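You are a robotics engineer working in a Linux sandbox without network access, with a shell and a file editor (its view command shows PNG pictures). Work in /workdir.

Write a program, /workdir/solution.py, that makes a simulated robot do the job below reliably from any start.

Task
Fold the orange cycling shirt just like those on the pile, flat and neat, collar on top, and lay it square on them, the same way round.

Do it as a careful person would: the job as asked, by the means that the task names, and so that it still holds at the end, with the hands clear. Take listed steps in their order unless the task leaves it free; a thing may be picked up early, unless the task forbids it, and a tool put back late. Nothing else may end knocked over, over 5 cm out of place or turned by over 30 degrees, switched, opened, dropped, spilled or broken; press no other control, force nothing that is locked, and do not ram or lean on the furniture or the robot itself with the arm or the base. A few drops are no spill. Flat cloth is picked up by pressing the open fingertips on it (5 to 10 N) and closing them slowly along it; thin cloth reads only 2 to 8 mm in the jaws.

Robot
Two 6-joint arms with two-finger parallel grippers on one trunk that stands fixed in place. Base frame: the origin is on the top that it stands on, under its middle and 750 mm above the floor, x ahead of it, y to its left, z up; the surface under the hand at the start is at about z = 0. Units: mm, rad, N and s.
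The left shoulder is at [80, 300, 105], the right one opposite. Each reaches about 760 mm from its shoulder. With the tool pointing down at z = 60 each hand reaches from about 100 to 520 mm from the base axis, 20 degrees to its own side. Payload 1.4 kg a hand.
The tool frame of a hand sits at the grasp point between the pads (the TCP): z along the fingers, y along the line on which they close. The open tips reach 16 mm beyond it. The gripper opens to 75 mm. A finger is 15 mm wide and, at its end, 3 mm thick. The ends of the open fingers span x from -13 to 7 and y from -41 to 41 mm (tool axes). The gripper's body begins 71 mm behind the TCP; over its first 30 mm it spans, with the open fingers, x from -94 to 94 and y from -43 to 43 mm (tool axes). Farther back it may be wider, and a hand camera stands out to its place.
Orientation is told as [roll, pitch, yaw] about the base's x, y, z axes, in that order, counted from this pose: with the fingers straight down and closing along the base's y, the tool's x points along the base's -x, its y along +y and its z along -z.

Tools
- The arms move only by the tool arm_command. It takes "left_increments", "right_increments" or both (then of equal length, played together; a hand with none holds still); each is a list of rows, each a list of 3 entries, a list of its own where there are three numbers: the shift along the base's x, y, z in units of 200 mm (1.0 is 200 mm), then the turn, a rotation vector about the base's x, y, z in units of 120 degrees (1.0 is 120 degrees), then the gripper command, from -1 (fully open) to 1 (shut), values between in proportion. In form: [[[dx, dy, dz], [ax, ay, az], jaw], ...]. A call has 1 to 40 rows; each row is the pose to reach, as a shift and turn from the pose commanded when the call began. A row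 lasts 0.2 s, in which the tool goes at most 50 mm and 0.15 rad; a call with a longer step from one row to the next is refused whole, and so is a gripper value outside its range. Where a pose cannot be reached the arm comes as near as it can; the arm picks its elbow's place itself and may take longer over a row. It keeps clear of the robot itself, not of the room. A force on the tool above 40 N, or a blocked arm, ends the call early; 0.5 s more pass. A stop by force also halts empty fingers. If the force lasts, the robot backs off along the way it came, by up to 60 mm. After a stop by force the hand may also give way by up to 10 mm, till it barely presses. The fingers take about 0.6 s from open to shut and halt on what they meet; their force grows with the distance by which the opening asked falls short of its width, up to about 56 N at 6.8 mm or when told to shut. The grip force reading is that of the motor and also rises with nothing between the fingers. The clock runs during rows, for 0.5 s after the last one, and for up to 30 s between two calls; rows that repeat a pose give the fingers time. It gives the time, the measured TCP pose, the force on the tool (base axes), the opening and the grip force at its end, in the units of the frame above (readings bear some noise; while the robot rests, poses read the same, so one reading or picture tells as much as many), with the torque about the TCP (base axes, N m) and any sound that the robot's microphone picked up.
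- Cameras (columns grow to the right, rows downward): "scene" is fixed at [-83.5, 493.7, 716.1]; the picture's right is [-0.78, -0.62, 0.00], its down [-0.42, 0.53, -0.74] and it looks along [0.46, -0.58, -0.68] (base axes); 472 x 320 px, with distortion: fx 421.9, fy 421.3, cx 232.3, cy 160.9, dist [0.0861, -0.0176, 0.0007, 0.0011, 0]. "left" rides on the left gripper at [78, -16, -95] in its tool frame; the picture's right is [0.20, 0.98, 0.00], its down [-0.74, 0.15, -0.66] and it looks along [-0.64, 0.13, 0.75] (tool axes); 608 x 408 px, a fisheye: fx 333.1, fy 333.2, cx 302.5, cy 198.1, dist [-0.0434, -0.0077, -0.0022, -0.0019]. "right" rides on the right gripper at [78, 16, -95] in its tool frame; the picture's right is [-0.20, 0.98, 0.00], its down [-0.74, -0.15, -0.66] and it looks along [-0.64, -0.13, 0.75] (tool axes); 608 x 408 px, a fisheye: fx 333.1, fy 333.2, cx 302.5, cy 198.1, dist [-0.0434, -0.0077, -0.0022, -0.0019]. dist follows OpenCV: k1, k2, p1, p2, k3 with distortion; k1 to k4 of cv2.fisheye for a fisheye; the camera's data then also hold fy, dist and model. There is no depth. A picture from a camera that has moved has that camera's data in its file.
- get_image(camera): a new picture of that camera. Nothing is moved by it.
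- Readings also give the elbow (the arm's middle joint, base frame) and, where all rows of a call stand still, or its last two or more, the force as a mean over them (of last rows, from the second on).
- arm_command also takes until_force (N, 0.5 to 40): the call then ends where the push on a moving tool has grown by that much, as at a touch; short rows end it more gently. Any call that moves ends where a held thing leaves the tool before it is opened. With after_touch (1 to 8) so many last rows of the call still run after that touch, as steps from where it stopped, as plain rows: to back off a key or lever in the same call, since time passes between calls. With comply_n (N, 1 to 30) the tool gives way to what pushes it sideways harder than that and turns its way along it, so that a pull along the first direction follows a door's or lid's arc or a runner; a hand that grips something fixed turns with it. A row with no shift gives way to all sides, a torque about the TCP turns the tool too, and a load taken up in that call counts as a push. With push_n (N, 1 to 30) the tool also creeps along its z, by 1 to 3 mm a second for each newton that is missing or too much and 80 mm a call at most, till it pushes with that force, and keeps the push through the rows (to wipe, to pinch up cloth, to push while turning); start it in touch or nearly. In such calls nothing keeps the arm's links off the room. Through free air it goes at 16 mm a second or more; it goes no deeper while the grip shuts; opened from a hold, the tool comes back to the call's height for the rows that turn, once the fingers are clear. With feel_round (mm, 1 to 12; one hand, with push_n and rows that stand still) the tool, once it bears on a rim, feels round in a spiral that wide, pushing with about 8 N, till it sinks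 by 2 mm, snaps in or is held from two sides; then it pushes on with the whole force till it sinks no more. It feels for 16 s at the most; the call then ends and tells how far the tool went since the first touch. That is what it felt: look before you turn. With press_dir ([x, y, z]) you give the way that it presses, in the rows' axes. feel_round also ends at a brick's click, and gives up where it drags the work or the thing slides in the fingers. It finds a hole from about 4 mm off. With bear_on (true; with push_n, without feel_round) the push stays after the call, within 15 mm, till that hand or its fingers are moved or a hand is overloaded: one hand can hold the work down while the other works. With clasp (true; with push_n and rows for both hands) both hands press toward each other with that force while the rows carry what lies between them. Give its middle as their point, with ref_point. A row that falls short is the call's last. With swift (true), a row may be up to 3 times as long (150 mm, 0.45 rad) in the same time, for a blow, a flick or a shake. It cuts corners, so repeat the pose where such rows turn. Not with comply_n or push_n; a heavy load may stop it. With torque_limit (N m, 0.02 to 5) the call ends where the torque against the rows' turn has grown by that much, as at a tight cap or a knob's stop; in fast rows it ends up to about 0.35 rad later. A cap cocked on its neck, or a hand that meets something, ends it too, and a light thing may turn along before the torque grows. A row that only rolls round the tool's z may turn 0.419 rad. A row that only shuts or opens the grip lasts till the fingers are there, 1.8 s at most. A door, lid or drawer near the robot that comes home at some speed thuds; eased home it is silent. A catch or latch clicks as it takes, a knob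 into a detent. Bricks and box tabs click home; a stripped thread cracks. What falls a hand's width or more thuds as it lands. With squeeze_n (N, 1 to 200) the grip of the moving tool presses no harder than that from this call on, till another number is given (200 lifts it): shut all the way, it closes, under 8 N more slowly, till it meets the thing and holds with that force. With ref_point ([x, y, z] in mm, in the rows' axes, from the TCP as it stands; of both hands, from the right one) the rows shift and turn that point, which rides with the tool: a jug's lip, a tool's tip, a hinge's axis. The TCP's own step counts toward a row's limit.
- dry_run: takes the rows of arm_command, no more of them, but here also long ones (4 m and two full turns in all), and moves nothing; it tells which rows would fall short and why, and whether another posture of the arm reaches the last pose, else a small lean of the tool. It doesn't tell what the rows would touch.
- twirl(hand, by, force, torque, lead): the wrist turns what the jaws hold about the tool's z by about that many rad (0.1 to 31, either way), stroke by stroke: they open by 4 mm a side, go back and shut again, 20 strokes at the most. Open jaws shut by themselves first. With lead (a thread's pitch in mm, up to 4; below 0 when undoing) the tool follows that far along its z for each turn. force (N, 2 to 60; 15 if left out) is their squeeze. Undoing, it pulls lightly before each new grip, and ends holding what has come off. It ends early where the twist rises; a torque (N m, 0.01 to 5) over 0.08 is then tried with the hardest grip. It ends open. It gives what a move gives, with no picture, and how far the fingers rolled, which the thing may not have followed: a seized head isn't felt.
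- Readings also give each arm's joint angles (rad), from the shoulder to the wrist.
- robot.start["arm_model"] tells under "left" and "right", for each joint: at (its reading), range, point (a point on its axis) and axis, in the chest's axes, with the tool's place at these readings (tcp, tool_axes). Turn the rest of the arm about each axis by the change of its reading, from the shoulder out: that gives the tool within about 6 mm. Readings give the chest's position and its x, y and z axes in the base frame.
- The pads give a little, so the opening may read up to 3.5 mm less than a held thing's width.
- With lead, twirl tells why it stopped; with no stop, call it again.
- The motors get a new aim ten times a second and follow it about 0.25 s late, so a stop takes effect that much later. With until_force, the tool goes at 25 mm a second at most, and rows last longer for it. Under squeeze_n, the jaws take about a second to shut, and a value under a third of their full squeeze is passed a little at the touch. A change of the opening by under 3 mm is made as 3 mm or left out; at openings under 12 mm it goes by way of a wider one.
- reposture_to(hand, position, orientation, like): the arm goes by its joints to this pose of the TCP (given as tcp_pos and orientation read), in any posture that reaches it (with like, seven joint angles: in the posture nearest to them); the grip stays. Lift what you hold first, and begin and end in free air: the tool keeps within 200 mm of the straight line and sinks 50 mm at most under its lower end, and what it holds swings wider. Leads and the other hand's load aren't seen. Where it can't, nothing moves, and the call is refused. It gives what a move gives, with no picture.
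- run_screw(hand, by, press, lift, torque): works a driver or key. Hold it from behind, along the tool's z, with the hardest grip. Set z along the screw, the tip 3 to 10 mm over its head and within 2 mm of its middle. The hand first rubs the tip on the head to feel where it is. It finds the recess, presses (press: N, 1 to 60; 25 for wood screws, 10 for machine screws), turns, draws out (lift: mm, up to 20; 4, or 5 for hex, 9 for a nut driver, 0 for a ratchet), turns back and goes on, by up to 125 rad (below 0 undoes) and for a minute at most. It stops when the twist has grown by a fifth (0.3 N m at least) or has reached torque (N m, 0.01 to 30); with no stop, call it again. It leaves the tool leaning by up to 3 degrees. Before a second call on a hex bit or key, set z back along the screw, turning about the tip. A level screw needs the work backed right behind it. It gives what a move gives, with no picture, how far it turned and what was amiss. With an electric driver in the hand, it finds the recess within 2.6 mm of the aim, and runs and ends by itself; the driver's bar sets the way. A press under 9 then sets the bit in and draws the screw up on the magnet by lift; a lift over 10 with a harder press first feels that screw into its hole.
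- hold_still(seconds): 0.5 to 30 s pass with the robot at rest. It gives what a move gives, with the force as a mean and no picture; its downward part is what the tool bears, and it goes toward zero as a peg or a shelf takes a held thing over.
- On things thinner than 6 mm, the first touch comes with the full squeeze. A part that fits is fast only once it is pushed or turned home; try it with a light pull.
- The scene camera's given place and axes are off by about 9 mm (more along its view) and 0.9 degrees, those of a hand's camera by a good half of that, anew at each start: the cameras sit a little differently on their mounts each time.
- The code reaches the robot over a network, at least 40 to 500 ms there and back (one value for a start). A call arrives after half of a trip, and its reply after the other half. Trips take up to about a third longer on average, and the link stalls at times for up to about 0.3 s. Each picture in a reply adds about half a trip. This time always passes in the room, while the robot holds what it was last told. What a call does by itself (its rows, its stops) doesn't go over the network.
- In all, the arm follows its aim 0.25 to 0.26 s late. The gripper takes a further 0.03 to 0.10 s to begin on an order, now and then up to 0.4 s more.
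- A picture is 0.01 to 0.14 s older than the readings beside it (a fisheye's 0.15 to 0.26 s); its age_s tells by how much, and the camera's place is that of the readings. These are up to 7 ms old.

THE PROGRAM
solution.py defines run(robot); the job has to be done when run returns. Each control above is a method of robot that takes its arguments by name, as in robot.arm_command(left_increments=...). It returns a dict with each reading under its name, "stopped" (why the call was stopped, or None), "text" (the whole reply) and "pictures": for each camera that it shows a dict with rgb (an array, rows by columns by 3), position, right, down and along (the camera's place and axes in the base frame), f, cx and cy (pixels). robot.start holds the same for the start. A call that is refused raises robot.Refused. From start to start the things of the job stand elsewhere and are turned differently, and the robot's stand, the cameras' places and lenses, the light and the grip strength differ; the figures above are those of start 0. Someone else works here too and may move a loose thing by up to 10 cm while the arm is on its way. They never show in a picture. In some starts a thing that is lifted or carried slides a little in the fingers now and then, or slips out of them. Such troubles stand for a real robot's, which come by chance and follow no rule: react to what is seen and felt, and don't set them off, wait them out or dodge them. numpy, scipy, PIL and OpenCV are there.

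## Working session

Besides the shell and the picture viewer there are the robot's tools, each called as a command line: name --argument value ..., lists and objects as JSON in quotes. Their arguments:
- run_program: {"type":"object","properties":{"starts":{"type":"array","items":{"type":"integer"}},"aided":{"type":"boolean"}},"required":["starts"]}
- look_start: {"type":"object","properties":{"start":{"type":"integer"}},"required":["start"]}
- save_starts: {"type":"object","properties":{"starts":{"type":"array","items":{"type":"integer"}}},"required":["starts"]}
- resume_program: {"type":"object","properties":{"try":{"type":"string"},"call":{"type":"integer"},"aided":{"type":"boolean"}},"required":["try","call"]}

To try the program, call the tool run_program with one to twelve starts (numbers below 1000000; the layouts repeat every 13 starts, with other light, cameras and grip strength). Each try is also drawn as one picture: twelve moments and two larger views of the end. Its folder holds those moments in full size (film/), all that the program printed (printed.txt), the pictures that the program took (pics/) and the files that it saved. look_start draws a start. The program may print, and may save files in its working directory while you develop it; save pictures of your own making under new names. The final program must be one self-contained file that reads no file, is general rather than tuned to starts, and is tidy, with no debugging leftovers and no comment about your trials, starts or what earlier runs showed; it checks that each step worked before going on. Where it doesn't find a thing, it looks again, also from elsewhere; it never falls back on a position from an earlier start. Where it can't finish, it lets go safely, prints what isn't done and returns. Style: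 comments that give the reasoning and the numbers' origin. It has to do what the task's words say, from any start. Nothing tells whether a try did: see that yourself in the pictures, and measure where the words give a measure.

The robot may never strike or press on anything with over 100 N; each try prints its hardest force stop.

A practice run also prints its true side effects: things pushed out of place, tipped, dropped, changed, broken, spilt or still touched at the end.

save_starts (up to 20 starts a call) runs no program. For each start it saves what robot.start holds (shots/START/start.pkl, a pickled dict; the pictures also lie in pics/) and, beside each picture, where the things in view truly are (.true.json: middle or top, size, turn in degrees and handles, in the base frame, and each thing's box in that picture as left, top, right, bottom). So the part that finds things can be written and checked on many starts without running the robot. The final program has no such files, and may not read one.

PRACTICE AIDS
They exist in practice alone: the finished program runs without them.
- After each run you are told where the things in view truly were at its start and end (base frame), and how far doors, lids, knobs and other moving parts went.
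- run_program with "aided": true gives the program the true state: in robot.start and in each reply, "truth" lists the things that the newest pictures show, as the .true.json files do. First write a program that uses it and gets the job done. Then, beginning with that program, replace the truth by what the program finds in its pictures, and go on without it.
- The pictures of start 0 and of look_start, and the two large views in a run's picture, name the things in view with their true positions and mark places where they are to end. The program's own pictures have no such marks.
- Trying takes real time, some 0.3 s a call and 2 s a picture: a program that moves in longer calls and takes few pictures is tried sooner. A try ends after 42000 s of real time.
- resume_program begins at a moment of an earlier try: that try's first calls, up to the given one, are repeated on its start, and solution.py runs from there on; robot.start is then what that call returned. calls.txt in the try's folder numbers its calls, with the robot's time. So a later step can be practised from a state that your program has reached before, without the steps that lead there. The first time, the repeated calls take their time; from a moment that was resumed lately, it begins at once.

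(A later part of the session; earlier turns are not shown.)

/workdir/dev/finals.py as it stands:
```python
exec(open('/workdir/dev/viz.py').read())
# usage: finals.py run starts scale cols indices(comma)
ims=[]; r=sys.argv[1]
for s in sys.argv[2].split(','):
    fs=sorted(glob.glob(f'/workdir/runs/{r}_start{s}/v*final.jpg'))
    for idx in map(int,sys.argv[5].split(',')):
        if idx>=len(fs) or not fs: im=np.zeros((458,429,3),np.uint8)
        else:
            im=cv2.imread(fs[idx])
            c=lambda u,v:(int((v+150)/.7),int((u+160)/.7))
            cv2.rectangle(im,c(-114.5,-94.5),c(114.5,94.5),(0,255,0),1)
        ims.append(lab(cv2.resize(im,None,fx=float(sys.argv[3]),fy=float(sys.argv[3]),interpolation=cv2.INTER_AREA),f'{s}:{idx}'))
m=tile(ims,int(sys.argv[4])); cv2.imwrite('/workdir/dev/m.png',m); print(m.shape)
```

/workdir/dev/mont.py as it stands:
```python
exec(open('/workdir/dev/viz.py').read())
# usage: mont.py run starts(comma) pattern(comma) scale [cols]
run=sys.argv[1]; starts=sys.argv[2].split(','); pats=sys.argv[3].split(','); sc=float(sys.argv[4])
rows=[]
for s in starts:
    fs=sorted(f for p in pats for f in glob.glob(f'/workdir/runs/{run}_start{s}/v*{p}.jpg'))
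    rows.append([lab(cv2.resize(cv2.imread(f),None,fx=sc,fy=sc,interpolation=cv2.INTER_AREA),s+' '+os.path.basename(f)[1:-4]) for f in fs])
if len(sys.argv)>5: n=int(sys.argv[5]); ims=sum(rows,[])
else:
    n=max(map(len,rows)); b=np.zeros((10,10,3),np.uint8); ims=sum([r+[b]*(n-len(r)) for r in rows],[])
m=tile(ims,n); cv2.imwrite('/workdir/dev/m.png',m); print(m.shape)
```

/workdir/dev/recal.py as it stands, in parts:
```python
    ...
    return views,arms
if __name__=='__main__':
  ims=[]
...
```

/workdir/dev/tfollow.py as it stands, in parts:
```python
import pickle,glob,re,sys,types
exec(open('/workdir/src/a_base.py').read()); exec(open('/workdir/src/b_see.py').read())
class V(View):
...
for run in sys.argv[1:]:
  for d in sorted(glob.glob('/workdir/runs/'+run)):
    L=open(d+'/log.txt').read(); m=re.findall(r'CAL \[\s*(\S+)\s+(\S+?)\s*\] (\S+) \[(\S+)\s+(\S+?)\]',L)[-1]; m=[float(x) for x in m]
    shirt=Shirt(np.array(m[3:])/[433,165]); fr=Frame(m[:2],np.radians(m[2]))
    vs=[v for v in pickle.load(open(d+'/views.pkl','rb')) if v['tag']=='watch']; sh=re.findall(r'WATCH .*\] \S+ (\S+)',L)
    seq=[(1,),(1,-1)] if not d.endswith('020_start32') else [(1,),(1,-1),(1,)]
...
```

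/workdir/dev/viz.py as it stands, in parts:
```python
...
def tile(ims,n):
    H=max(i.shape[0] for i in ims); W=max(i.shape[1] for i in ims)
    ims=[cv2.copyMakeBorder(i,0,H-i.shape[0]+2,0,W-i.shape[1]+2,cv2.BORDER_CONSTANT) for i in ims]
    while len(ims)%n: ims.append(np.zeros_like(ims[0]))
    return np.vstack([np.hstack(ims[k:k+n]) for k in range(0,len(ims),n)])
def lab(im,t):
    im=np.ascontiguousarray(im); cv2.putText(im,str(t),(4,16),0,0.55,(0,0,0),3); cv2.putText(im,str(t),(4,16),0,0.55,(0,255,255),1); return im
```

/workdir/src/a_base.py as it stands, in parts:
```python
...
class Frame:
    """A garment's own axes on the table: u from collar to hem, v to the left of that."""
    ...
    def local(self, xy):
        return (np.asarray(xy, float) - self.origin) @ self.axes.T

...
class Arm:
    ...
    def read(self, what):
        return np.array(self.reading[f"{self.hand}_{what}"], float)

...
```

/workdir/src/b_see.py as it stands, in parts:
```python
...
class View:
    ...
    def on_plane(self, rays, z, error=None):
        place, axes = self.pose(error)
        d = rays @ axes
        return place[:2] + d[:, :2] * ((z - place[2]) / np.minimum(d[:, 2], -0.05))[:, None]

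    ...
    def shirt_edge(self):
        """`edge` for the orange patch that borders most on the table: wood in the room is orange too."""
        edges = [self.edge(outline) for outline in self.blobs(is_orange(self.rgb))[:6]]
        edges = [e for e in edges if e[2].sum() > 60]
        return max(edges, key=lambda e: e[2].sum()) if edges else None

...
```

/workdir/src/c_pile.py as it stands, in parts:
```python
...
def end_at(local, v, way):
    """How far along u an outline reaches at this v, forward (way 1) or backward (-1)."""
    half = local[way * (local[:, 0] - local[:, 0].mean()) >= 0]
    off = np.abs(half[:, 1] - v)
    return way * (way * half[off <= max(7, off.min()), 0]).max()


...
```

```bash
cd /workdir; for s in 1 5 6 7 10 11; do echo "--- $s"; sed -n '/== lay/,$p' /tmp/fk_$s/log.txt | grep -E 'PLAN lr|Traceback|Error|FAILED|MISFIT'; done; sed -n '/== lay/,$p' /tmp/fk_6/log.txt | grep PLANDETAIL | head -14 | cut -c1-120
```

```text
--- 1
PLAN lr 33.3
MISFIT [-7. -6. -7. -7.] [-4.  1.  5.  4.  0. -4.] [-6.18  0.13] 0.0
--- 5
PLAN lr 14.5
MISFIT [-7. -7. -8. -8.] [-2.  2.  7.  6.  2. -2.] [-7.01  1.8 ] 0.0
--- 6
PLAN lr 14.5
MISFIT [-6. -6. -7. -7.] [-3.  0.  5.  5.  0. -5.] [-6.4   0.46] 0.0
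--- 7
PLAN lr 15.0
MISFIT [-8. -7. -8. -8.] [-4. -0.  4.  4. -0. -5.] [-7.06 -0.18] -0.0
--- 10
PLAN lr 14.3
MISFIT [-7. -6. -8. -7.] [-3.  2.  7.  5.  1. -3.] [-6.58  1.31] 0.0
--- 11
PLAN lr 14.1
MISFIT [-7. -6. -7. -7.] [-3.  1.  6.  5.  0. -4.] [-6.47  0.8 ] 0.0
  PLANDETAIL [288. -98.   2.] [ 341. -210.    2.] sep 124 gap 38 9 8 -21/  7 cam 0.9  21/  7 cam-0.9 [ 1.1  0.6  1.5  0.
  PLANDETAIL [290. -95.  56.] [ 345. -210.   56.] sep 128 gap 34 9 8 -23/  3 cam 0.9  17/  7 cam-1.0 [ 1.1  0.5  1.4  0.
  PLANDETAIL [308. -86. 153.] [ 363. -202.  153.] sep 128 gap 50 9 8 -29/  3 cam 0.9  14/ 13 cam-1.0 [ 1.   0.4  1.2  1.
  PLANDETAIL [339. -71. 262.] [ 394. -187.  262.] sep 128 gap 88 11 11 -40/  6 cam 0.8  12/ 25 cam-1.0 [ 0.9  0.4  0.9  
  PLANDETAIL [268. -32. 262.] [ 336. -140.  262.] sep 128 gap 64 9 9 -29/ -1 cam 0.9  14/ 24 cam-1.0 [ 1.   0.3  0.9  1.
  PLANDETAIL [195.   8. 262.] [277. -90. 262.] sep 128 gap 59 9 9 -26/ -6 cam 0.9  18/ 23 cam-1.0 [1.1 0.  1.2 1.5 1.6 0
  PLANDETAIL [125.  46. 262.] [218. -42. 262.] sep 128 gap 63 9 9 -24/-13 cam 0.9  21/ 21 cam-0.9 [ 1.2 -0.2  1.4  1.5  
  PLANDETAIL [125.  46. 129.] [218. -42. 129.] sep 128 gap 33 11 11 -12/  2 cam 1.0  21/ -2 cam-0.9 [ 1.3 -0.1  1.8  1.3
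  PLANDETAIL [164.  88. 124.] [258.   0. 124.] sep 128 gap 34 9 8 -14/  7 cam 1.0  19/  3 cam-0.9 [ 1.2 -0.2  1.9  1.2  
  PLANDETAIL [183. 108. 117.] [277.  21. 117.] sep 128 gap 34 9 8 -16/  8 cam 1.0  19/  3 cam-0.9 [ 1.1 -0.2  2.   1.2  
  PLANDETAIL [207. 134. 106.] [301.  47. 106.] sep 128 gap 34 9 8 -17/  9 cam 1.0  20/  4 cam-0.9 [ 1.  -0.3  2.1  1.1  
  PLANDETAIL [231. 160.  92.] [324.  72.  92.] sep 128 gap 33 9 8 -17/ 10 cam 1.0  22/  6 cam-0.9 [ 0.8 -0.3  2.2  1.   
  PLANDETAIL [254. 184.  73.] [348.  97.  73.] sep 128 gap 33 9 8 -17/  7 cam 1.0  23/  8 cam-0.9 [ 0.6 -0.3  2.2  0.9  
  PLANDETAIL [271. 203.  54.] [365. 116.  54.] sep 128 gap 33 9 8 -17/  4 cam 1.0  21/ 10 cam-0.9 [ 0.5 -0.3  2.3  0.8  
```

run_program --starts '[39,40,41,42,43,44,45,46,48,49,50,51]' --aided true

```text
start 39: the program ran to its end; ended at 285 s after 152 calls; force stops 0; side effects: none; picture: runs/021_start39/film.png
truly, at the start (base frame, mm): orange cycling shirt middle [280.0, -11.0, 2.0], its own corners (two of the hem, then the upper outer ends) [[526.0, 133.0, 2.0], [495.0, -199.0, 2.0], [143.0, -252.0, 3.0], [189.0, 251.0, 3.0]], the middle of its top edge [78.0, 8.0, 2.0], 100% lying open; folded blue shirt middle [341.0, 448.0, 31.0], turned 63.0 degrees; folded yellow shirt middle [337.0, 455.0, 10.0], turned 60.0 degrees
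truly, at the end (base frame, mm): orange cycling shirt middle [350.0, 472.0, 53.0], its own corners (two of the hem, then the upper outer ends) [[243.0, 439.0, 49.0], [312.0, 563.0, 52.0], [287.0, 456.0, 47.0], [326.0, 552.0, 62.0]], the middle of its top edge [251.0, 544.0, 34.0], 31% lying open; folded blue shirt middle [344.0, 465.0, 31.0], turned 60.0 degrees; folded yellow shirt middle [330.0, 453.0, 10.0], turned 63.0 degrees

start 40: the program ran to its end; ended at 339 s after 184 calls; force stops 0; side effects: none; picture: runs/021_start40/film.png
truly, at the start (base frame, mm): orange cycling shirt middle [297.0, 34.0, 2.0], its own corners (two of the hem, then the upper outer ends) [[529.0, 200.0, 2.0], [528.0, -133.0, 2.0], [182.0, -218.0, 3.0], [183.0, 287.0, 3.0]], the middle of its top edge [94.0, 34.0, 2.0], 100% lying open; folded blue shirt middle [287.0, 499.0, 31.0], turned 101.0 degrees; folded yellow shirt middle [273.0, 498.0, 10.0], turned 99.0 degrees
truly, at the end (base frame, mm): orange cycling shirt middle [298.0, 515.0, 54.0], its own corners (two of the hem, then the upper outer ends) [[246.0, 449.0, 47.0], [227.0, 555.0, 47.0], [235.0, 457.0, 44.0], [217.0, 535.0, 50.0]], the middle of its top edge [180.0, 461.0, 38.0], 30% lying open; folded yellow shirt middle [278.0, 496.0, 10.0], turned 104.0 degrees

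start 41: the program ran to its end; ended at 271 s after 149 calls; force stops 0; side effects: none; picture: runs/021_start41/film.png
truly, at the start (base frame, mm): orange cycling shirt middle [274.0, -3.0, 2.0], its own corners (two of the hem, then the upper outer ends) [[509.0, 159.0, 2.0], [502.0, -174.0, 2.0], [154.0, -253.0, 3.0], [164.0, 252.0, 3.0]], the middle of its top edge [71.0, 1.0, 2.0], 100% lying open; folded blue shirt middle [323.0, 481.0, 31.0], turned 121.0 degrees; folded yellow shirt middle [310.0, 486.0, 10.0], turned 118.0 degrees
truly, at the end (base frame, mm): orange cycling shirt middle [303.0, 501.0, 53.0], its own corners (two of the hem, then the upper outer ends) [[288.0, 395.0, 50.0], [181.0, 538.0, 34.0], [240.0, 442.0, 43.0], [229.0, 505.0, 61.0]], the middle of its top edge [214.0, 431.0, 43.0], 30% lying open; folded blue shirt middle [307.0, 493.0, 31.0], turned 123.0 degrees; folded yellow shirt middle [308.0, 474.0, 10.0], turned 121.0 degrees
truly, parts that move: olive e-bike rear brake lever turns from 0 (shut) to 24 (open) degrees: -0 at the start, -0 to -0 on the way, -0 at the end

start 42: the program ran to its end; ended at 321 s after 152 calls; force stops 0; side effects: none; picture: runs/021_start42/film.png
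truly, at the start (base frame, mm): orange cycling shirt middle [297.0, 11.0, 2.0], its own corners (two of the hem, then the upper outer ends) [[521.0, 187.0, 2.0], [535.0, -146.0, 2.0], [193.0, -246.0, 3.0], [172.0, 258.0, 3.0]], the middle of its top edge [94.0, 2.0, 2.0], 100% lying open; folded blue shirt middle [295.0, 458.0, 31.0], turned 63.0 degrees; folded yellow shirt middle [292.0, 465.0, 10.0], turned 60.0 degrees
truly, at the end (base frame, mm): orange cycling shirt middle [297.0, 443.0, 52.0], its own corners (two of the hem, then the upper outer ends) [[210.0, 415.0, 48.0], [251.0, 545.0, 45.0], [233.0, 405.0, 55.0], [266.0, 519.0, 57.0]], the middle of its top edge [180.0, 478.0, 31.0], 30% lying open; folded yellow shirt middle [290.0, 449.0, 10.0], turned 65.0 degrees
truly, parts that move: olive e-bike rear brake lever turns from 0 (shut) to 24 (open) degrees: -0 at the start, -0 to -0 on the way, -0 at the end

start 43: the program ran to its end; ended at 213 s after 117 calls; force stops 0; side effects: none; picture: runs/021_start43/film.png
truly, at the start (base frame, mm): orange cycling shirt middle [429.0, -236.0, 2.0], its own corners (two of the hem, then the upper outer ends) [[448.0, 49.0, 2.0], [705.0, -163.0, 2.0], [552.0, -485.0, 3.0], [162.0, -165.0, 3.0]], the middle of its top edge [301.0, -393.0, 2.0], 100% lying open; folded blue shirt middle [285.0, 125.0, 31.0], turned 130.0 degrees; folded yellow shirt middle [269.0, 127.0, 10.0], turned 128.0 degrees
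truly, at the end (base frame, mm): orange cycling shirt middle [294.0, 129.0, 54.0], its own corners (two of the hem, then the upper outer ends) [[274.0, 35.0, 50.0], [197.0, 134.0, 53.0], [305.0, 59.0, 54.0], [213.0, 141.0, 61.0]], the middle of its top edge [206.0, 44.0, 43.0], 29% lying open; folded blue shirt middle [285.0, 125.0, 31.0], turned 130.0 degrees; olive e-bike rear brake lever middle [9.0, -475.0, 332.0], turned to -0.0 degrees (shut 0.0, open 24.0); folded yellow shirt middle [269.0, 127.0, 10.0], turned 128.0 degrees
truly, parts that move: olive e-bike rear brake lever turns from 0 (shut) to 24 (open) degrees: -0 at the start, -0 to -0 on the way, -0 at the end

start 44: the program ran to its end; ended at 263 s after 129 calls; force stops 0; side effects: none; picture: runs/021_start44/film.png
truly, at the start (base frame, mm): orange cycling shirt middle [410.0, -261.0, 2.0], its own corners (two of the hem, then the upper outer ends) [[453.0, 22.0, 2.0], [691.0, -211.0, 2.0], [510.0, -519.0, 3.0], [149.0, -166.0, 3.0]], the middle of its top edge [268.0, -405.0, 2.0], 100% lying open; folded blue shirt middle [271.0, 107.0, 31.0], turned 139.0 degrees; folded yellow shirt middle [258.0, 101.0, 10.0], turned 136.0 degrees
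truly, at the end (base frame, mm): orange cycling shirt middle [287.0, 106.0, 52.0], its own corners (two of the hem, then the upper outer ends) [[277.0, -6.0, 43.0], [176.0, 96.0, 46.0], [305.0, 36.0, 54.0], [206.0, 102.0, 62.0]], the middle of its top edge [217.0, 5.0, 43.0], 29% lying open; olive e-bike rear brake lever middle [9.0, -475.0, 332.0], turned to -0.0 degrees (shut 0.0, open 24.0); folded blue shirt middle [271.0, 107.0, 31.0], turned 139.0 degrees; folded yellow shirt middle [258.0, 101.0, 10.0], turned 136.0 degrees
truly, parts that move: olive e-bike rear brake lever turns from 0 (shut) to 24 (open) degrees: -0 at the start, -0 to -0 on the way, -0 at the end

start 45: the program ran to its end; ended at 321 s after 140 calls; force stops 0; side effects: none; picture: runs/021_start45/film.png
truly, at the start (base frame, mm): orange cycling shirt middle [468.0, -263.0, 2.0], its own corners (two of the hem, then the upper outer ends) [[584.0, -2.0, 2.0], [752.0, -290.0, 2.0], [497.0, -537.0, 2.0], [241.0, -103.0, 3.0]], the middle of its top edge [293.0, -365.0, 2.0], 100% lying open; folded blue shirt middle [270.0, 106.0, 31.0], turned 137.0 degrees; folded yellow shirt middle [257.0, 103.0, 10.0], turned 135.0 degrees
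truly, at the end (base frame, mm): orange cycling shirt middle [274.0, 113.0, 54.0], its own corners (two of the hem, then the upper outer ends) [[280.0, 5.0, 52.0], [167.0, 109.0, 50.0], [280.0, 45.0, 56.0], [205.0, 93.0, 54.0]], the middle of its top edge [194.0, 22.0, 43.0], 30% lying open; olive e-bike rear brake lever middle [9.0, -475.0, 332.0], turned to -0.0 degrees (shut 0.0, open 24.0); folded blue shirt middle [270.0, 107.0, 31.0], turned 137.0 degrees; folded yellow shirt middle [257.0, 103.0, 10.0], turned 135.0 degrees
truly, parts that move: olive e-bike rear brake lever turns from 0 (shut) to 24 (open) degrees: -0 at the start, -0 to -0 on the way, -0 at the end

start 46: the program ran to its end; ended at 275 s after 182 calls; force stops 1, the hardest at 40 N; side effects: none; picture: runs/021_start46/film.png
truly, at the start (base frame, mm): orange cycling shirt middle [278.0, -9.0, 2.0], its own corners (two of the hem, then the upper outer ends) [[511.0, 155.0, 2.0], [508.0, -178.0, 2.0], [160.0, -260.0, 3.0], [167.0, 244.0, 3.0]], the middle of its top edge [75.0, -7.0, 2.0], 100% lying open; folded blue shirt middle [282.0, 479.0, 31.0], turned 66.0 degrees; folded yellow shirt middle [277.0, 485.0, 10.0], turned 64.0 degrees
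truly, at the end (base frame, mm): orange cycling shirt middle [282.0, 471.0, 54.0], its own corners (two of the hem, then the upper outer ends) [[195.0, 433.0, 46.0], [220.0, 555.0, 46.0], [216.0, 445.0, 54.0], [240.0, 526.0, 58.0]], the middle of its top edge [166.0, 501.0, 37.0], 28% lying open; folded blue shirt middle [282.0, 472.0, 31.0], turned 71.0 degrees; folded yellow shirt middle [277.0, 478.0, 10.0], turned 69.0 degrees
truly, parts that move: olive e-bike rear brake lever turns from 0 (shut) to 24 (open) degrees: -0 at the start, -0 to -0 on the way, -0 at the end
stop push_pile 6 (left hand): the force on the tool passed its limit a

start 48: the program ran to its end; ended at 244 s after 138 calls; force stops 0; side effects: none; picture: runs/021_start48/film.png
truly, at the start (base frame, mm): orange cycling shirt middle [288.0, 51.0, 2.0], its own corners (two of the hem, then the upper outer ends) [[530.0, 202.0, 2.0], [508.0, -130.0, 2.0], [156.0, -193.0, 3.0], [190.0, 311.0, 3.0]], the middle of its top edge [86.0, 65.0, 2.0], 100% lying open; folded blue shirt middle [333.0, 397.0, 31.0], turned 85.0 degrees; folded yellow shirt middle [323.0, 410.0, 10.0], turned 83.0 degrees
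truly, at the end (base frame, mm): orange cycling shirt middle [327.0, 399.0, 53.0], its own corners (two of the hem, then the upper outer ends) [[230.0, 355.0, 45.0], [248.0, 476.0, 50.0], [276.0, 363.0, 50.0], [275.0, 448.0, 54.0]], the middle of its top edge [210.0, 386.0, 43.0], 29% lying open; folded blue shirt middle [321.0, 395.0, 31.0], turned 92.0 degrees; folded yellow shirt middle [305.0, 383.0, 10.0], turned 91.0 degrees
truly, parts that move: olive e-bike rear brake lever turns from 0 (shut) to 24 (open) degrees: -0 at the start, -0 to -0 on the way, -0 at the end

start 49: the program ran to its end; ended at 223 s after 128 calls; force stops 0; side effects: none; picture: runs/021_start49/film.png
truly, at the start (base frame, mm): orange cycling shirt middle [448.0, -278.0, 2.0], its own corners (two of the hem, then the upper outer ends) [[526.0, -3.0, 2.0], [733.0, -264.0, 2.0], [516.0, -546.0, 3.0], [202.0, -151.0, 3.0]], the middle of its top edge [290.0, -404.0, 2.0], 100% lying open; folded blue shirt middle [266.0, 142.0, 31.0], turned 139.0 degrees; folded yellow shirt middle [253.0, 136.0, 10.0], turned 136.0 degrees
truly, at the end (base frame, mm): orange cycling shirt middle [273.0, 164.0, 52.0], its own corners (two of the hem, then the upper outer ends) [[268.0, 69.0, 45.0], [157.0, 169.0, 45.0], [289.0, 97.0, 58.0], [188.0, 166.0, 53.0]], the middle of its top edge [187.0, 67.0, 43.0], 30% lying open; folded blue shirt middle [267.0, 142.0, 31.0], turned 139.0 degrees; folded yellow shirt middle [253.0, 136.0, 10.0], turned 136.0 degrees
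truly, parts that move: olive e-bike rear brake lever turns from 0 (shut) to 24 (open) degrees: -0 at the start, -0 to -0 on the way, -0 at the end

start 50: the program ran to its end; ended at 228 s after 129 calls; force stops 0; side effects: none; picture: runs/021_start50/film.png
truly, at the start (base frame, mm): orange cycling shirt middle [431.0, -251.0, 2.0], its own corners (two of the hem, then the upper outer ends) [[508.0, 24.0, 2.0], [716.0, -235.0, 2.0], [500.0, -519.0, 3.0], [184.0, -126.0, 3.0]], the middle of its top edge [273.0, -378.0, 2.0], 100% lying open; folded blue shirt middle [240.0, 99.0, 31.0], turned 129.0 degrees; folded yellow shirt middle [224.0, 103.0, 10.0], turned 126.0 degrees
truly, at the end (base frame, mm): orange cycling shirt middle [249.0, 109.0, 53.0], its own corners (two of the hem, then the upper outer ends) [[227.0, 9.0, 46.0], [129.0, 126.0, 46.0], [234.0, 44.0, 54.0], [171.0, 122.0, 55.0]], the middle of its top edge [163.0, 27.0, 43.0], 29% lying open
truly, parts that move: olive e-bike rear brake lever turns from 0 (shut) to 24 (open) degrees: -0 at the start, -0 to -0 on the way, -0 at the end

start 51: the program ran to its end; ended at 278 s after 132 calls; force stops 0; side effects: none; picture: runs/021_start51/film.png
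truly, at the start (base frame, mm): orange cycling shirt middle [420.0, -245.0, 2.0], its own corners (two of the hem, then the upper outer ends) [[440.0, 39.0, 2.0], [696.0, -173.0, 2.0], [542.0, -494.0, 3.0], [153.0, -173.0, 3.0]], the middle of its top edge [291.0, -401.0, 2.0], 100% lying open; folded blue shirt middle [284.0, 119.0, 31.0], turned 134.0 degrees; folded yellow shirt middle [270.0, 119.0, 10.0], turned 132.0 degrees
truly, at the end (base frame, mm): orange cycling shirt middle [286.0, 130.0, 54.0], its own corners (two of the hem, then the upper outer ends) [[258.0, 33.0, 46.0], [188.0, 118.0, 49.0], [283.0, 52.0, 51.0], [203.0, 121.0, 60.0]], the middle of its top edge [205.0, 37.0, 43.0], 29% lying open; olive e-bike rear brake lever middle [9.0, -475.0, 332.0], turned to -0.0 degrees (shut 0.0, open 24.0)
truly, parts that move: olive e-bike rear brake lever turns from 0 (shut) to 24 (open) degrees: -0 at the start, -0 to -0 on the way, -0 at the end
```

```bash
cd /workdir; for s in 39 40 43 41 44 49 42 46 45 48 50 51; do echo "$s $(grep -E 'VARIANT' runs/021_start$s/log.txt | cut -c9-60) $(grep -E 'FAILED|real|HOME' runs/021_start$s/log.txt | tr '\n' ' ') $(grep -E 'GAP|MISFIT' runs/021_start$s/log.txt | tr '\n' ' ' | sed 's/GAP //g; s/fold_//g')"; done; python3 dev/finals.py 021 39,40,43,41,44,49,42,46,45,48,50,51 0.72 6 0
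```

```text
39 {'over': 40, 'lay_back': 0, 'lay_pow': 2} HOME [-5.5  20.17] -0.05 real 3268  sleeve 3.5 sleeve 3.4 in_half 2.2 3.1 lay 6.4 6.3 MISFIT [-12.  -5.  -0.   1.] [-14. -11.   3.  26.  17.  10.] [-6.74  5.42] -0.05 
40 {'over': 40, 'lay_back': 0, 'lay_pow': 2, 'snap': {' HOME [ 5.38 14.47] 0.06 real 3694  sleeve 2.7 sleeve 2.9 in_half 3.6 2.7 lay 5.2 4.8 MISFIT [ -8. -12.  15.  10.] [-17. -11.  -2.   8.   7.   0.] [-1.35 -1.98] 0.04 
43 {'over': 40, 'lay_back': 0, 'lay_pow': 2} real 2892  sleeve 2.8 sleeve 2.8 in_half 3.2 3.2 lay 4.8 6.0 MISFIT [ -7. -14.   2.   6.] [-10.  -5.   1.   6.  12.  -5.] [-3.9  0.7] 0.01 
41 {'over': 70, 'lay_back': 25, 'lay_pow': 3, 'snap': { HOME [-5.55 20.56] 0.04 real 3549  sleeve 2.8 sleeve 3.6 in_half 2.8 3.9 lay 5.9 6.4 MISFIT [-14. -12.  -4.  -6.] [-19.  -9.   1.  31.  20.   2.] [-9.14  5.09] -0.02 
44 {'over': 70, 'lay_back': 25, 'lay_pow': 3, 'snap': { real 3689  sleeve 3.9 sleeve 2.8 in_half 3.7 1.6 lay 4.7 5.2 MISFIT [-0. -4.  5.  2.] [-24. -17. -11.   5.   2.  -6.] [-3.19 -9.03] 0.06 
49 {'over': 70, 'lay_back': 25, 'lay_pow': 3, 'snap': { real 3044  sleeve 3.3 sleeve 3.1 in_half 2.3 3.3 lay 6.4 8.0 MISFIT [-10.  -4.  12.  18.] [ 9.  3.  6. 13. 23. 10.] [ 3.14 11.34] -0.05 
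42 {'over': 105, 'lay_back': 25, 'lay_pow': 3} HOME [ 5.2  -9.74] 0.08 real 3450  sleeve 2.9 sleeve 2.9 in_half 1.7 1.7 lay 6.8 7.0 MISFIT [ -6. -15.   1.  -2.] [-13.  -8.  -2.  15.   5.   2.] [-8.26 -0.75] 0.01 
46 {'over': 105, 'lay_back': 25, 'lay_pow': 3, 'snap':  HOME [ 8.28 -9.3 ] 0.09 real 3041  sleeve 3.4 sleeve 2.8 in_half 2.8 3.4 lay 6.4 7.0 MISFIT [-19. -21.  -5.  -9.] [-12.  -2.   5.  10.   5.   6.] [-13.65   2.58] 0.03 
45 {'over': 105, 'lay_back': 25, 'lay_pow': 3} FAILED fold_in_half real 3984  sleeve 3.6 sleeve 3.0 in_half 3.0 1.2 in_half 3.6 2.4 lay 6.0 6.6 MISFIT [-12. -14.   5.   6.] [-12.  -9.   3.   9.  15.   1.] [-3.52  1.7 ] 0.03 
48 {'over': 70, 'lay_back': 25, 'lay_pow': 1} HOME [-11.82  -2.64] 0.1 real 2794  sleeve 2.7 sleeve 3.1 in_half 3.1 2.7 lay 6.6 6.6 MISFIT [-10. -11.   0.   8.] [-3.  1.  4. 28. 14.  2.] [-3.05  6.39] -0.07 
50 {'over': 70, 'lay_back': 25, 'lay_pow': 1, 'snap': { real 3224  sleeve 2.7 sleeve 3.6 in_half 3.1 3.2 lay 6.4 6.4 MISFIT [ -8. -10.   9.  11.] [-9. -5. -5. 18. 15. -2.] [0.21 2.84] -0.06 
51 {'over': 70, 'lay_back': 25, 'lay_pow': 1} FAILED fold_in_half real 3633  sleeve 3.6 sleeve 3.6 in_half 2.5 0.0 in_half 2.8 2.0 lay 5.9 5.6 MISFIT [-11. -15.   4.   8.] [-8. -0.  6. 14. 14.  3.] [-2.96  4.87] -0.01 
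(664, 1866, 3)
```

View /workdir/dev/m.png

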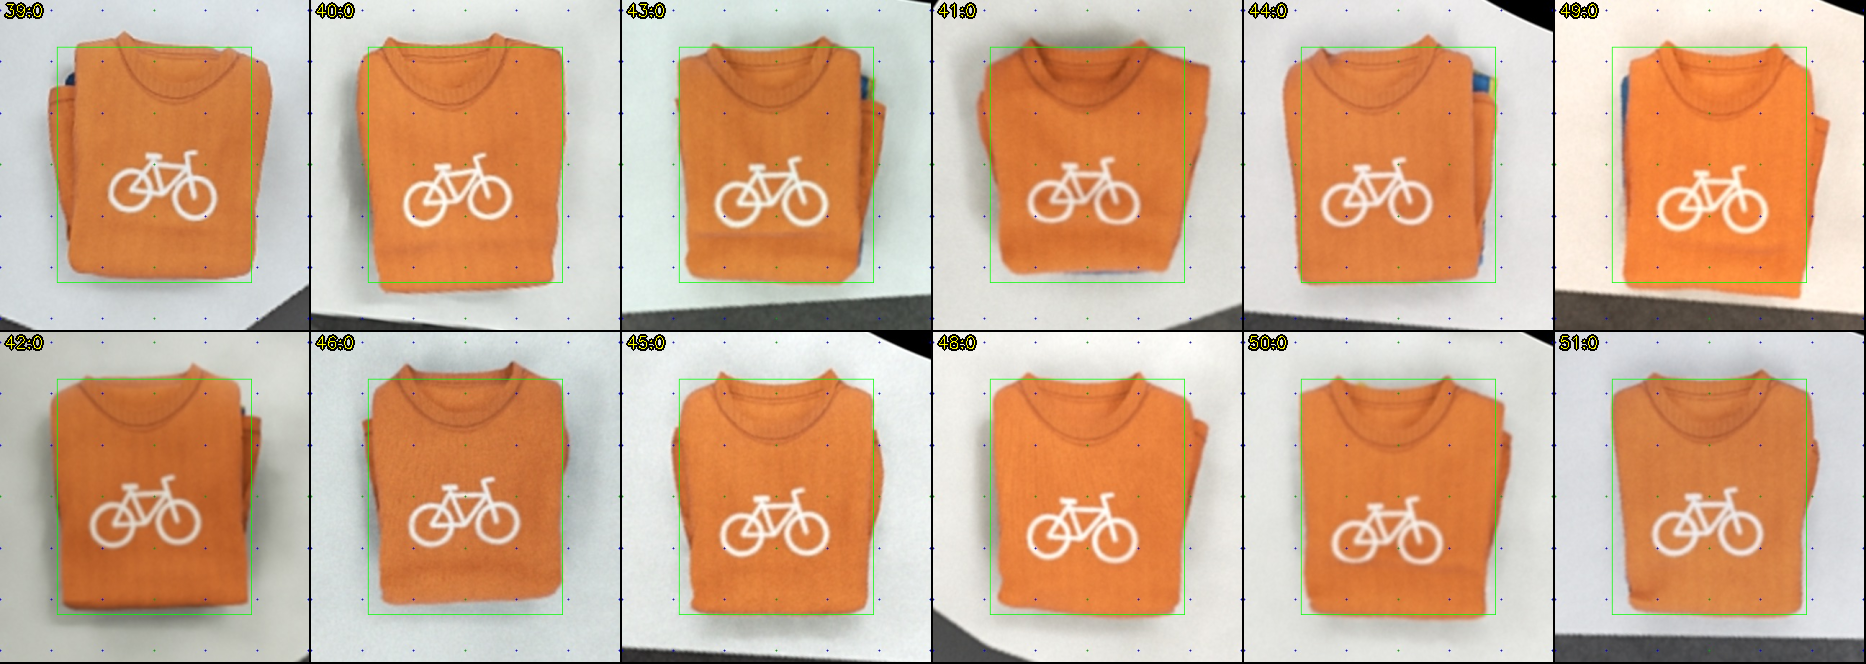

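```bash
cd /workdir; python3 - <<'EOF'
exec(open('/workdir/dev/viz.py').read())
ims=[]
for s in (39,40,43,41,44,49,42,46,45,48,50,51):
    f=sorted(glob.glob(f'runs/021_start{s}/v*pack.jpg'))[-1]
    im=cv2.imread(f)[:, ::-1].copy()
    c=lambda u,v:(int((v+150)/.7),int((u+160)/.7))
    cv2.rectangle(im,c(-114.5,-94.5),c(114.5,94.5),(0,255,0),1)
    ims.append(lab(cv2.resize(im,None,fx=.68,fy=.68,interpolation=cv2.INTER_AREA),f'{s} mirrored'))
cv2.imwrite('dev/m1.png',tile(ims,6))
ims=[]
for s in (46,49):
    for k in 'lrS':
        for f in sorted(glob.glob(f'runs/021_start{s}/v*lay_apex{k}.jpg')):
            ims.append(lab(cv2.resize(cv2.imread(f),(426,286),interpolation=cv2.INTER_AREA),f[9:]))
cv2.imwrite('dev/m2.png',tile(ims[:12],4)); cv2.imwrite('dev/m3.png',tile(ims[12:],4))
EOF
```

```text
(no output)
```

View /workdir/dev/m1.png

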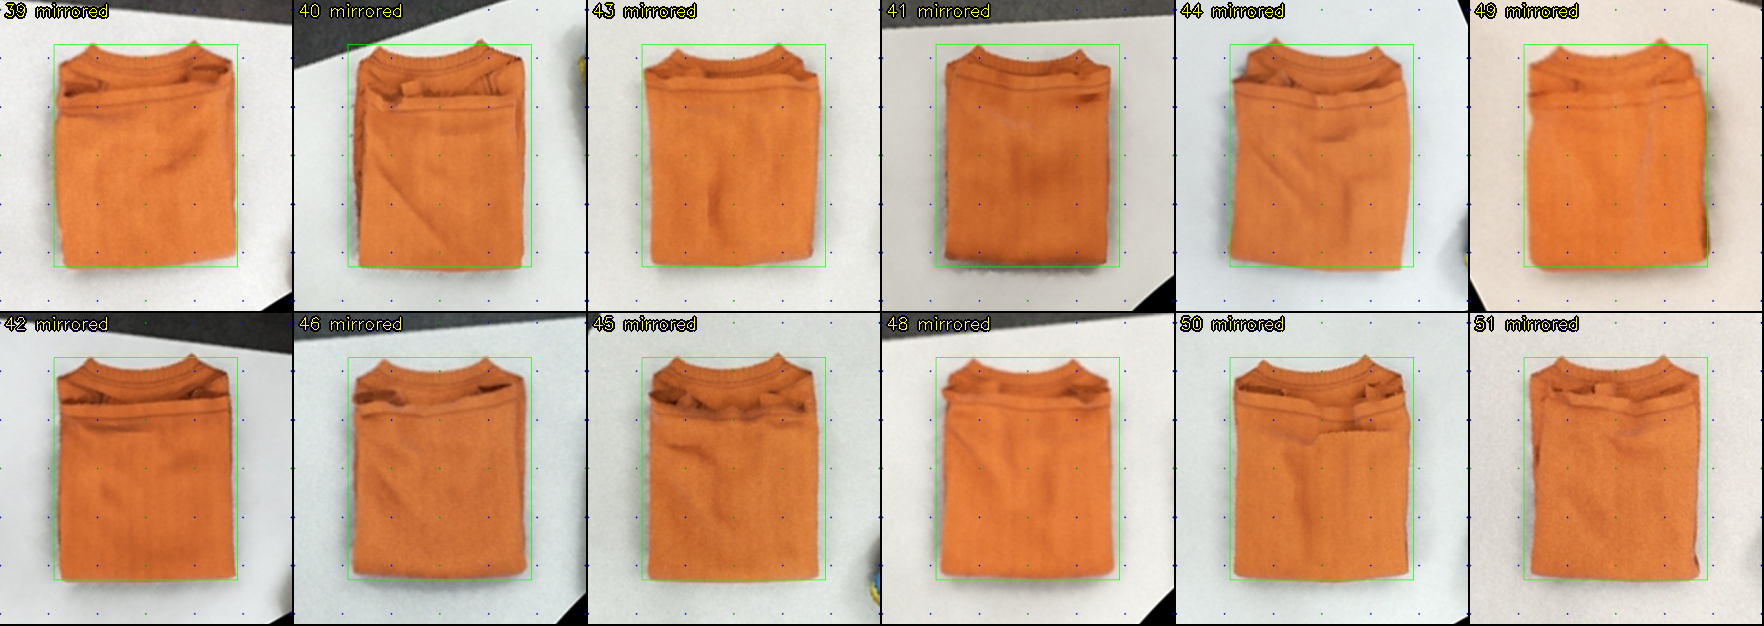

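View /workdir/dev/m3.png

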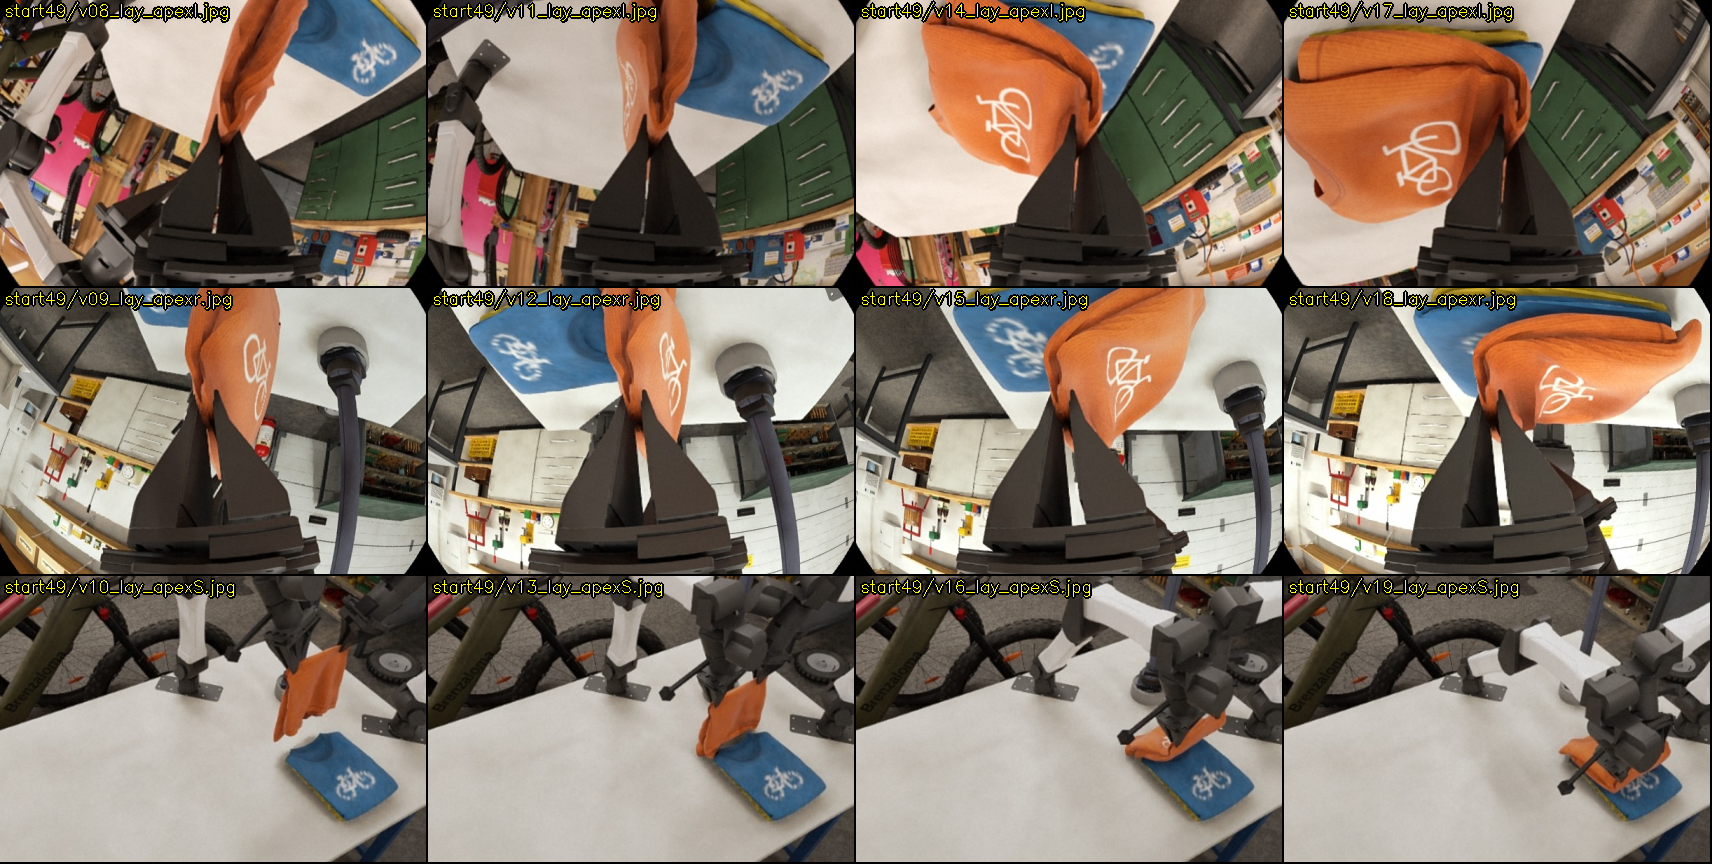

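```bash
cd /workdir; grep -H VARIANT runs/018*/log.txt runs/019*/log.txt | sed 's/runs.//; s/.log.txt:VARIANT//' | cut -c1-150; cat > dev/meas.py <<'EOF'
"""usage: meas.py run [idx] : outline of the stacked shirt in the pile's frame, from the saved view"""
import pickle,glob,re,sys,types
exec(open('/workdir/src/a_base.py').read()); exec(open('/workdir/src/b_see.py').read())
class V(View):
    def __init__(s,d): s.rgb=d['lens']['rgb']; s.lens=d['lens']; s.p=d['pose']; s.shut=d['shut']; s.arm=types.SimpleNamespace(hand=d['hand'])
    def pose(s,error=None): return s.p
def measure(d):
    vs=pickle.load(open(d+'/views.pkl','rb')); L=open(d+'/log.txt').read()
    n=len(re.findall('PACKET',L[:L.index('MISFIT')])); pk=[i for i,v in enumerate(vs) if v['tag']=='packet'][n-1]
    m=[float(x) for x in re.findall(r'PILE \[\s*(\S+)\s+(\S+?)\s*\] (\S+)',L[:L.index('MISFIT')])[-1]]
    view=V(vs[pk]); e=view.shirt_edge(); return Frame(m[:2],np.radians(m[2])).local(view.on_plane(e[0][e[1]],50))
if __name__=='__main__':
  for d in sorted(glob.glob('/workdir/runs/'+sys.argv[1]+'_*'),key=lambda d:(open(d+'/log.txt').readline(),d)):
    try: l=measure(d)
    except Exception as ex: print(d[-7:],'-',ex); continue
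    us=(-85,-55,-25,20,60,95); S=np.array([[end_at(l[:,::-1],u,w) for u in us] for w in (-1,1)])
    r=cv2.minAreaRect(l.astype(np.float32)); fill=cv2.contourArea(l.astype(np.float32))/r[1][0]/r[1][1]
    print(d[-7:].replace('tart',''),'L',S[0].round().astype(int),'R',S[1].round().astype(int),'box u %.0f %.0f v %.0f %.0f'%(l[:,0].min(),l[:,0].max(),l[:,1].min(),l[:,1].max()),'size %.0f x %.0f fill %.2f'%(*sorted(r[1]),fill), re.sub(r"'snap.*|[' {}]|VARIANT",'',open(d+'/log.txt').readline().strip())[:70])
EOF
python3 dev/meas.py 021
```

```text
019_start13 {'vh': 64, 'wide': 9}
019_start14 {}
019_start15 {'tilt': 0.45}
019_start16 {'tilt': 0.45, 'vh': 64, 'wide': 9}
019_start17 {}
019_start18 {'tilt': 0.45}
019_start19 {'vh': 64, 'wide': 9}
019_start20 {'tilt': 0.45}
019_start22 {'tilt': 0.45, 'vh': 64, 'wide': 9}
019_start23 {'tilt': 0.45, 'vh': 64, 'wide': 9}
019_start24 {}
019_start25 {'vh': 64, 'wide': 9}grep: runs/018*/log.txt: No such file or directory
Traceback (most recent call last):
  File "/workdir/dev/meas.py", line 16, in <module>
    us=(-85,-55,-25,20,60,95); S=np.array([[end_at(l[:,::-1],u,w) for u in us] for w in (-1,1)])
                                            ^^^^^^
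NameError: name 'end_at' is not defined
```

```bash
cd /workdir; sed -i "s#exec(open('/workdir/src/b_see.py').read())#exec(open('/workdir/src/b_see.py').read()); exec(open('/workdir/src/c_pile.py').read())#" dev/meas.py; python3 dev/meas.py 021; python3 dev/meas.py 019; python3 dev/mont.py 019 13,16,19,22,25 top 0.5 10
```

```text
s46 L [-92 -99 -96 -86 -84 -83] R [ 96 101  99  93  94  90] box u -132 106 v -101 101 size 201 x 235 fill 0.87 over:105,lay_back:25,lay_pow:3,
s42 L [-102 -101  -99  -95  -92  -91] R [ 98 103  99  92  91  91] box u -129 111 v -102 103 size 205 x 237 fill 0.87 over:105,lay_back:25,lay_pow:3
s45 L [ -95 -103 -101  -94  -85  -83] R [ 94 100 104 100  90  89] box u -124 116 v -103 104 size 206 x 240 fill 0.85 over:105,lay_back:25,lay_pow:3
s40 L [-105 -106 -103  -95  -89  -88] R [97 98 99 93 92 86] box u -128 126 v -106 99 size 204 x 251 fill 0.89 over:40,lay_back:0,lay_pow:2,
s39 L [ -86 -104 -102  -96  -87  -84] R [114 114 110 103 100  98] box u -129 112 v -104 115 size 217 x 239 fill 0.86 over:40,lay_back:0,lay_pow:2
s43 L [-97 -99 -96 -91 -88 -89] R [ 83 106 104  96  86  81] box u -126 116 v -99 106 size 204 x 242 fill 0.84 over:40,lay_back:0,lay_pow:2
s50 L [-96 -96 -95 -92 -92 -91] R [103 110 109 100  90  85] box u -118 120 v -96 110 size 207 x 238 fill 0.87 over:70,lay_back:25,lay_pow:1,
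s48 L [-92 -92 -90 -87 -87 -88] R [104 117 110  99  92  91] box u -122 118 v -92 118 size 210 x 240 fill 0.84 over:70,lay_back:25,lay_pow:1
s51 L [-96 -94 -90 -86 -83 -79] R [101 106 106  94  91  91] box u -124 117 v -96 107 size 202 x 242 fill 0.86 over:70,lay_back:25,lay_pow:1
s41 L [-101 -108 -105  -91  -87  -84] R [119 116 114 102  93  83] box u -124 106 v -108 119 size 227 x 231 fill 0.82 over:70,lay_back:25,lay_pow:3,
s44 L [-111 -112 -109 -103 -100  -98] R [75 96 95 92 84 81] box u -126 117 v -113 96 size 207 x 240 fill 0.86 over:70,lay_back:25,lay_pow:3,
s49 L [-79 -80 -85 -84 -82 -84] R [101 104 116 106 102  96] box u -121 131 v -85 117 size 201 x 247 fill 0.86 over:70,lay_back:25,lay_pow:3,
s16 L [-95 -93 -91 -89 -89 -86] R [ 97  99 109  98  90  83] box u -128 120 v -95 109 size 208 x 239 fill 0.84 tilt:0.45,vh:64,wide:9
s22 L [ -86 -101 -100  -93  -85  -78] R [110 109 115 103  97  92] box u -128 120 v -102 115 size 217 x 242 fill 0.85 tilt:0.45,vh:64,wide:9
start23 - substring not found
s15 L [-104 -107 -103  -97  -92  -88] R [105 107 100  87  83  80] box u -128 104 v -107 107 size 214 x 230 fill 0.85 tilt:0.45
s18 L [ -92  -93 -110 -103  -97  -87] R [106 103 117 118 105  88] box u -128 122 v -110 121 size 229 x 250 fill 0.83 tilt:0.45
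s20 L [-94 -97 -96 -91 -89 -86] R [115 113 111  98  91  82] box u -123 116 v -97 115 size 211 x 239 fill 0.86 tilt:0.45
s13 L [ -95 -101 -102  -99  -91  -88] R [89 94 99 91 86 83] box u -103 122 v -102 102 size 204 x 225 fill 0.84 vh:64,wide:9
s19 L [-85 -85 -90 -85 -83 -84] R [101  98 116 105  98  91] box u -125 123 v -90 118 size 208 x 248 fill 0.85 vh:64,wide:9
s25 L [-87 -90 -84 -77 -74 -70] R [99 96 92 86 84 78] box u -128 106 v -90 99 size 189 x 234 fill 0.85 vh:64,wide:9
s14 L [-87 -90 -90 -89 -90 -91] R [ 93  93 113 104  90  89] box u -131 121 v -92 114 size 204 x 252 fill 0.85 
s17 L [-101 -110 -108  -99  -94  -93] R [91 95 96 89 82 81] box u -130 113 v -110 97 size 205 x 240 fill 0.87 
s24 L [-93 -93 -93 -91 -93 -92] R [101  98 108 104  89  80] box u -126 130 v -94 108 size 204 x 252 fill 0.86 
(524, 1920, 3)
```

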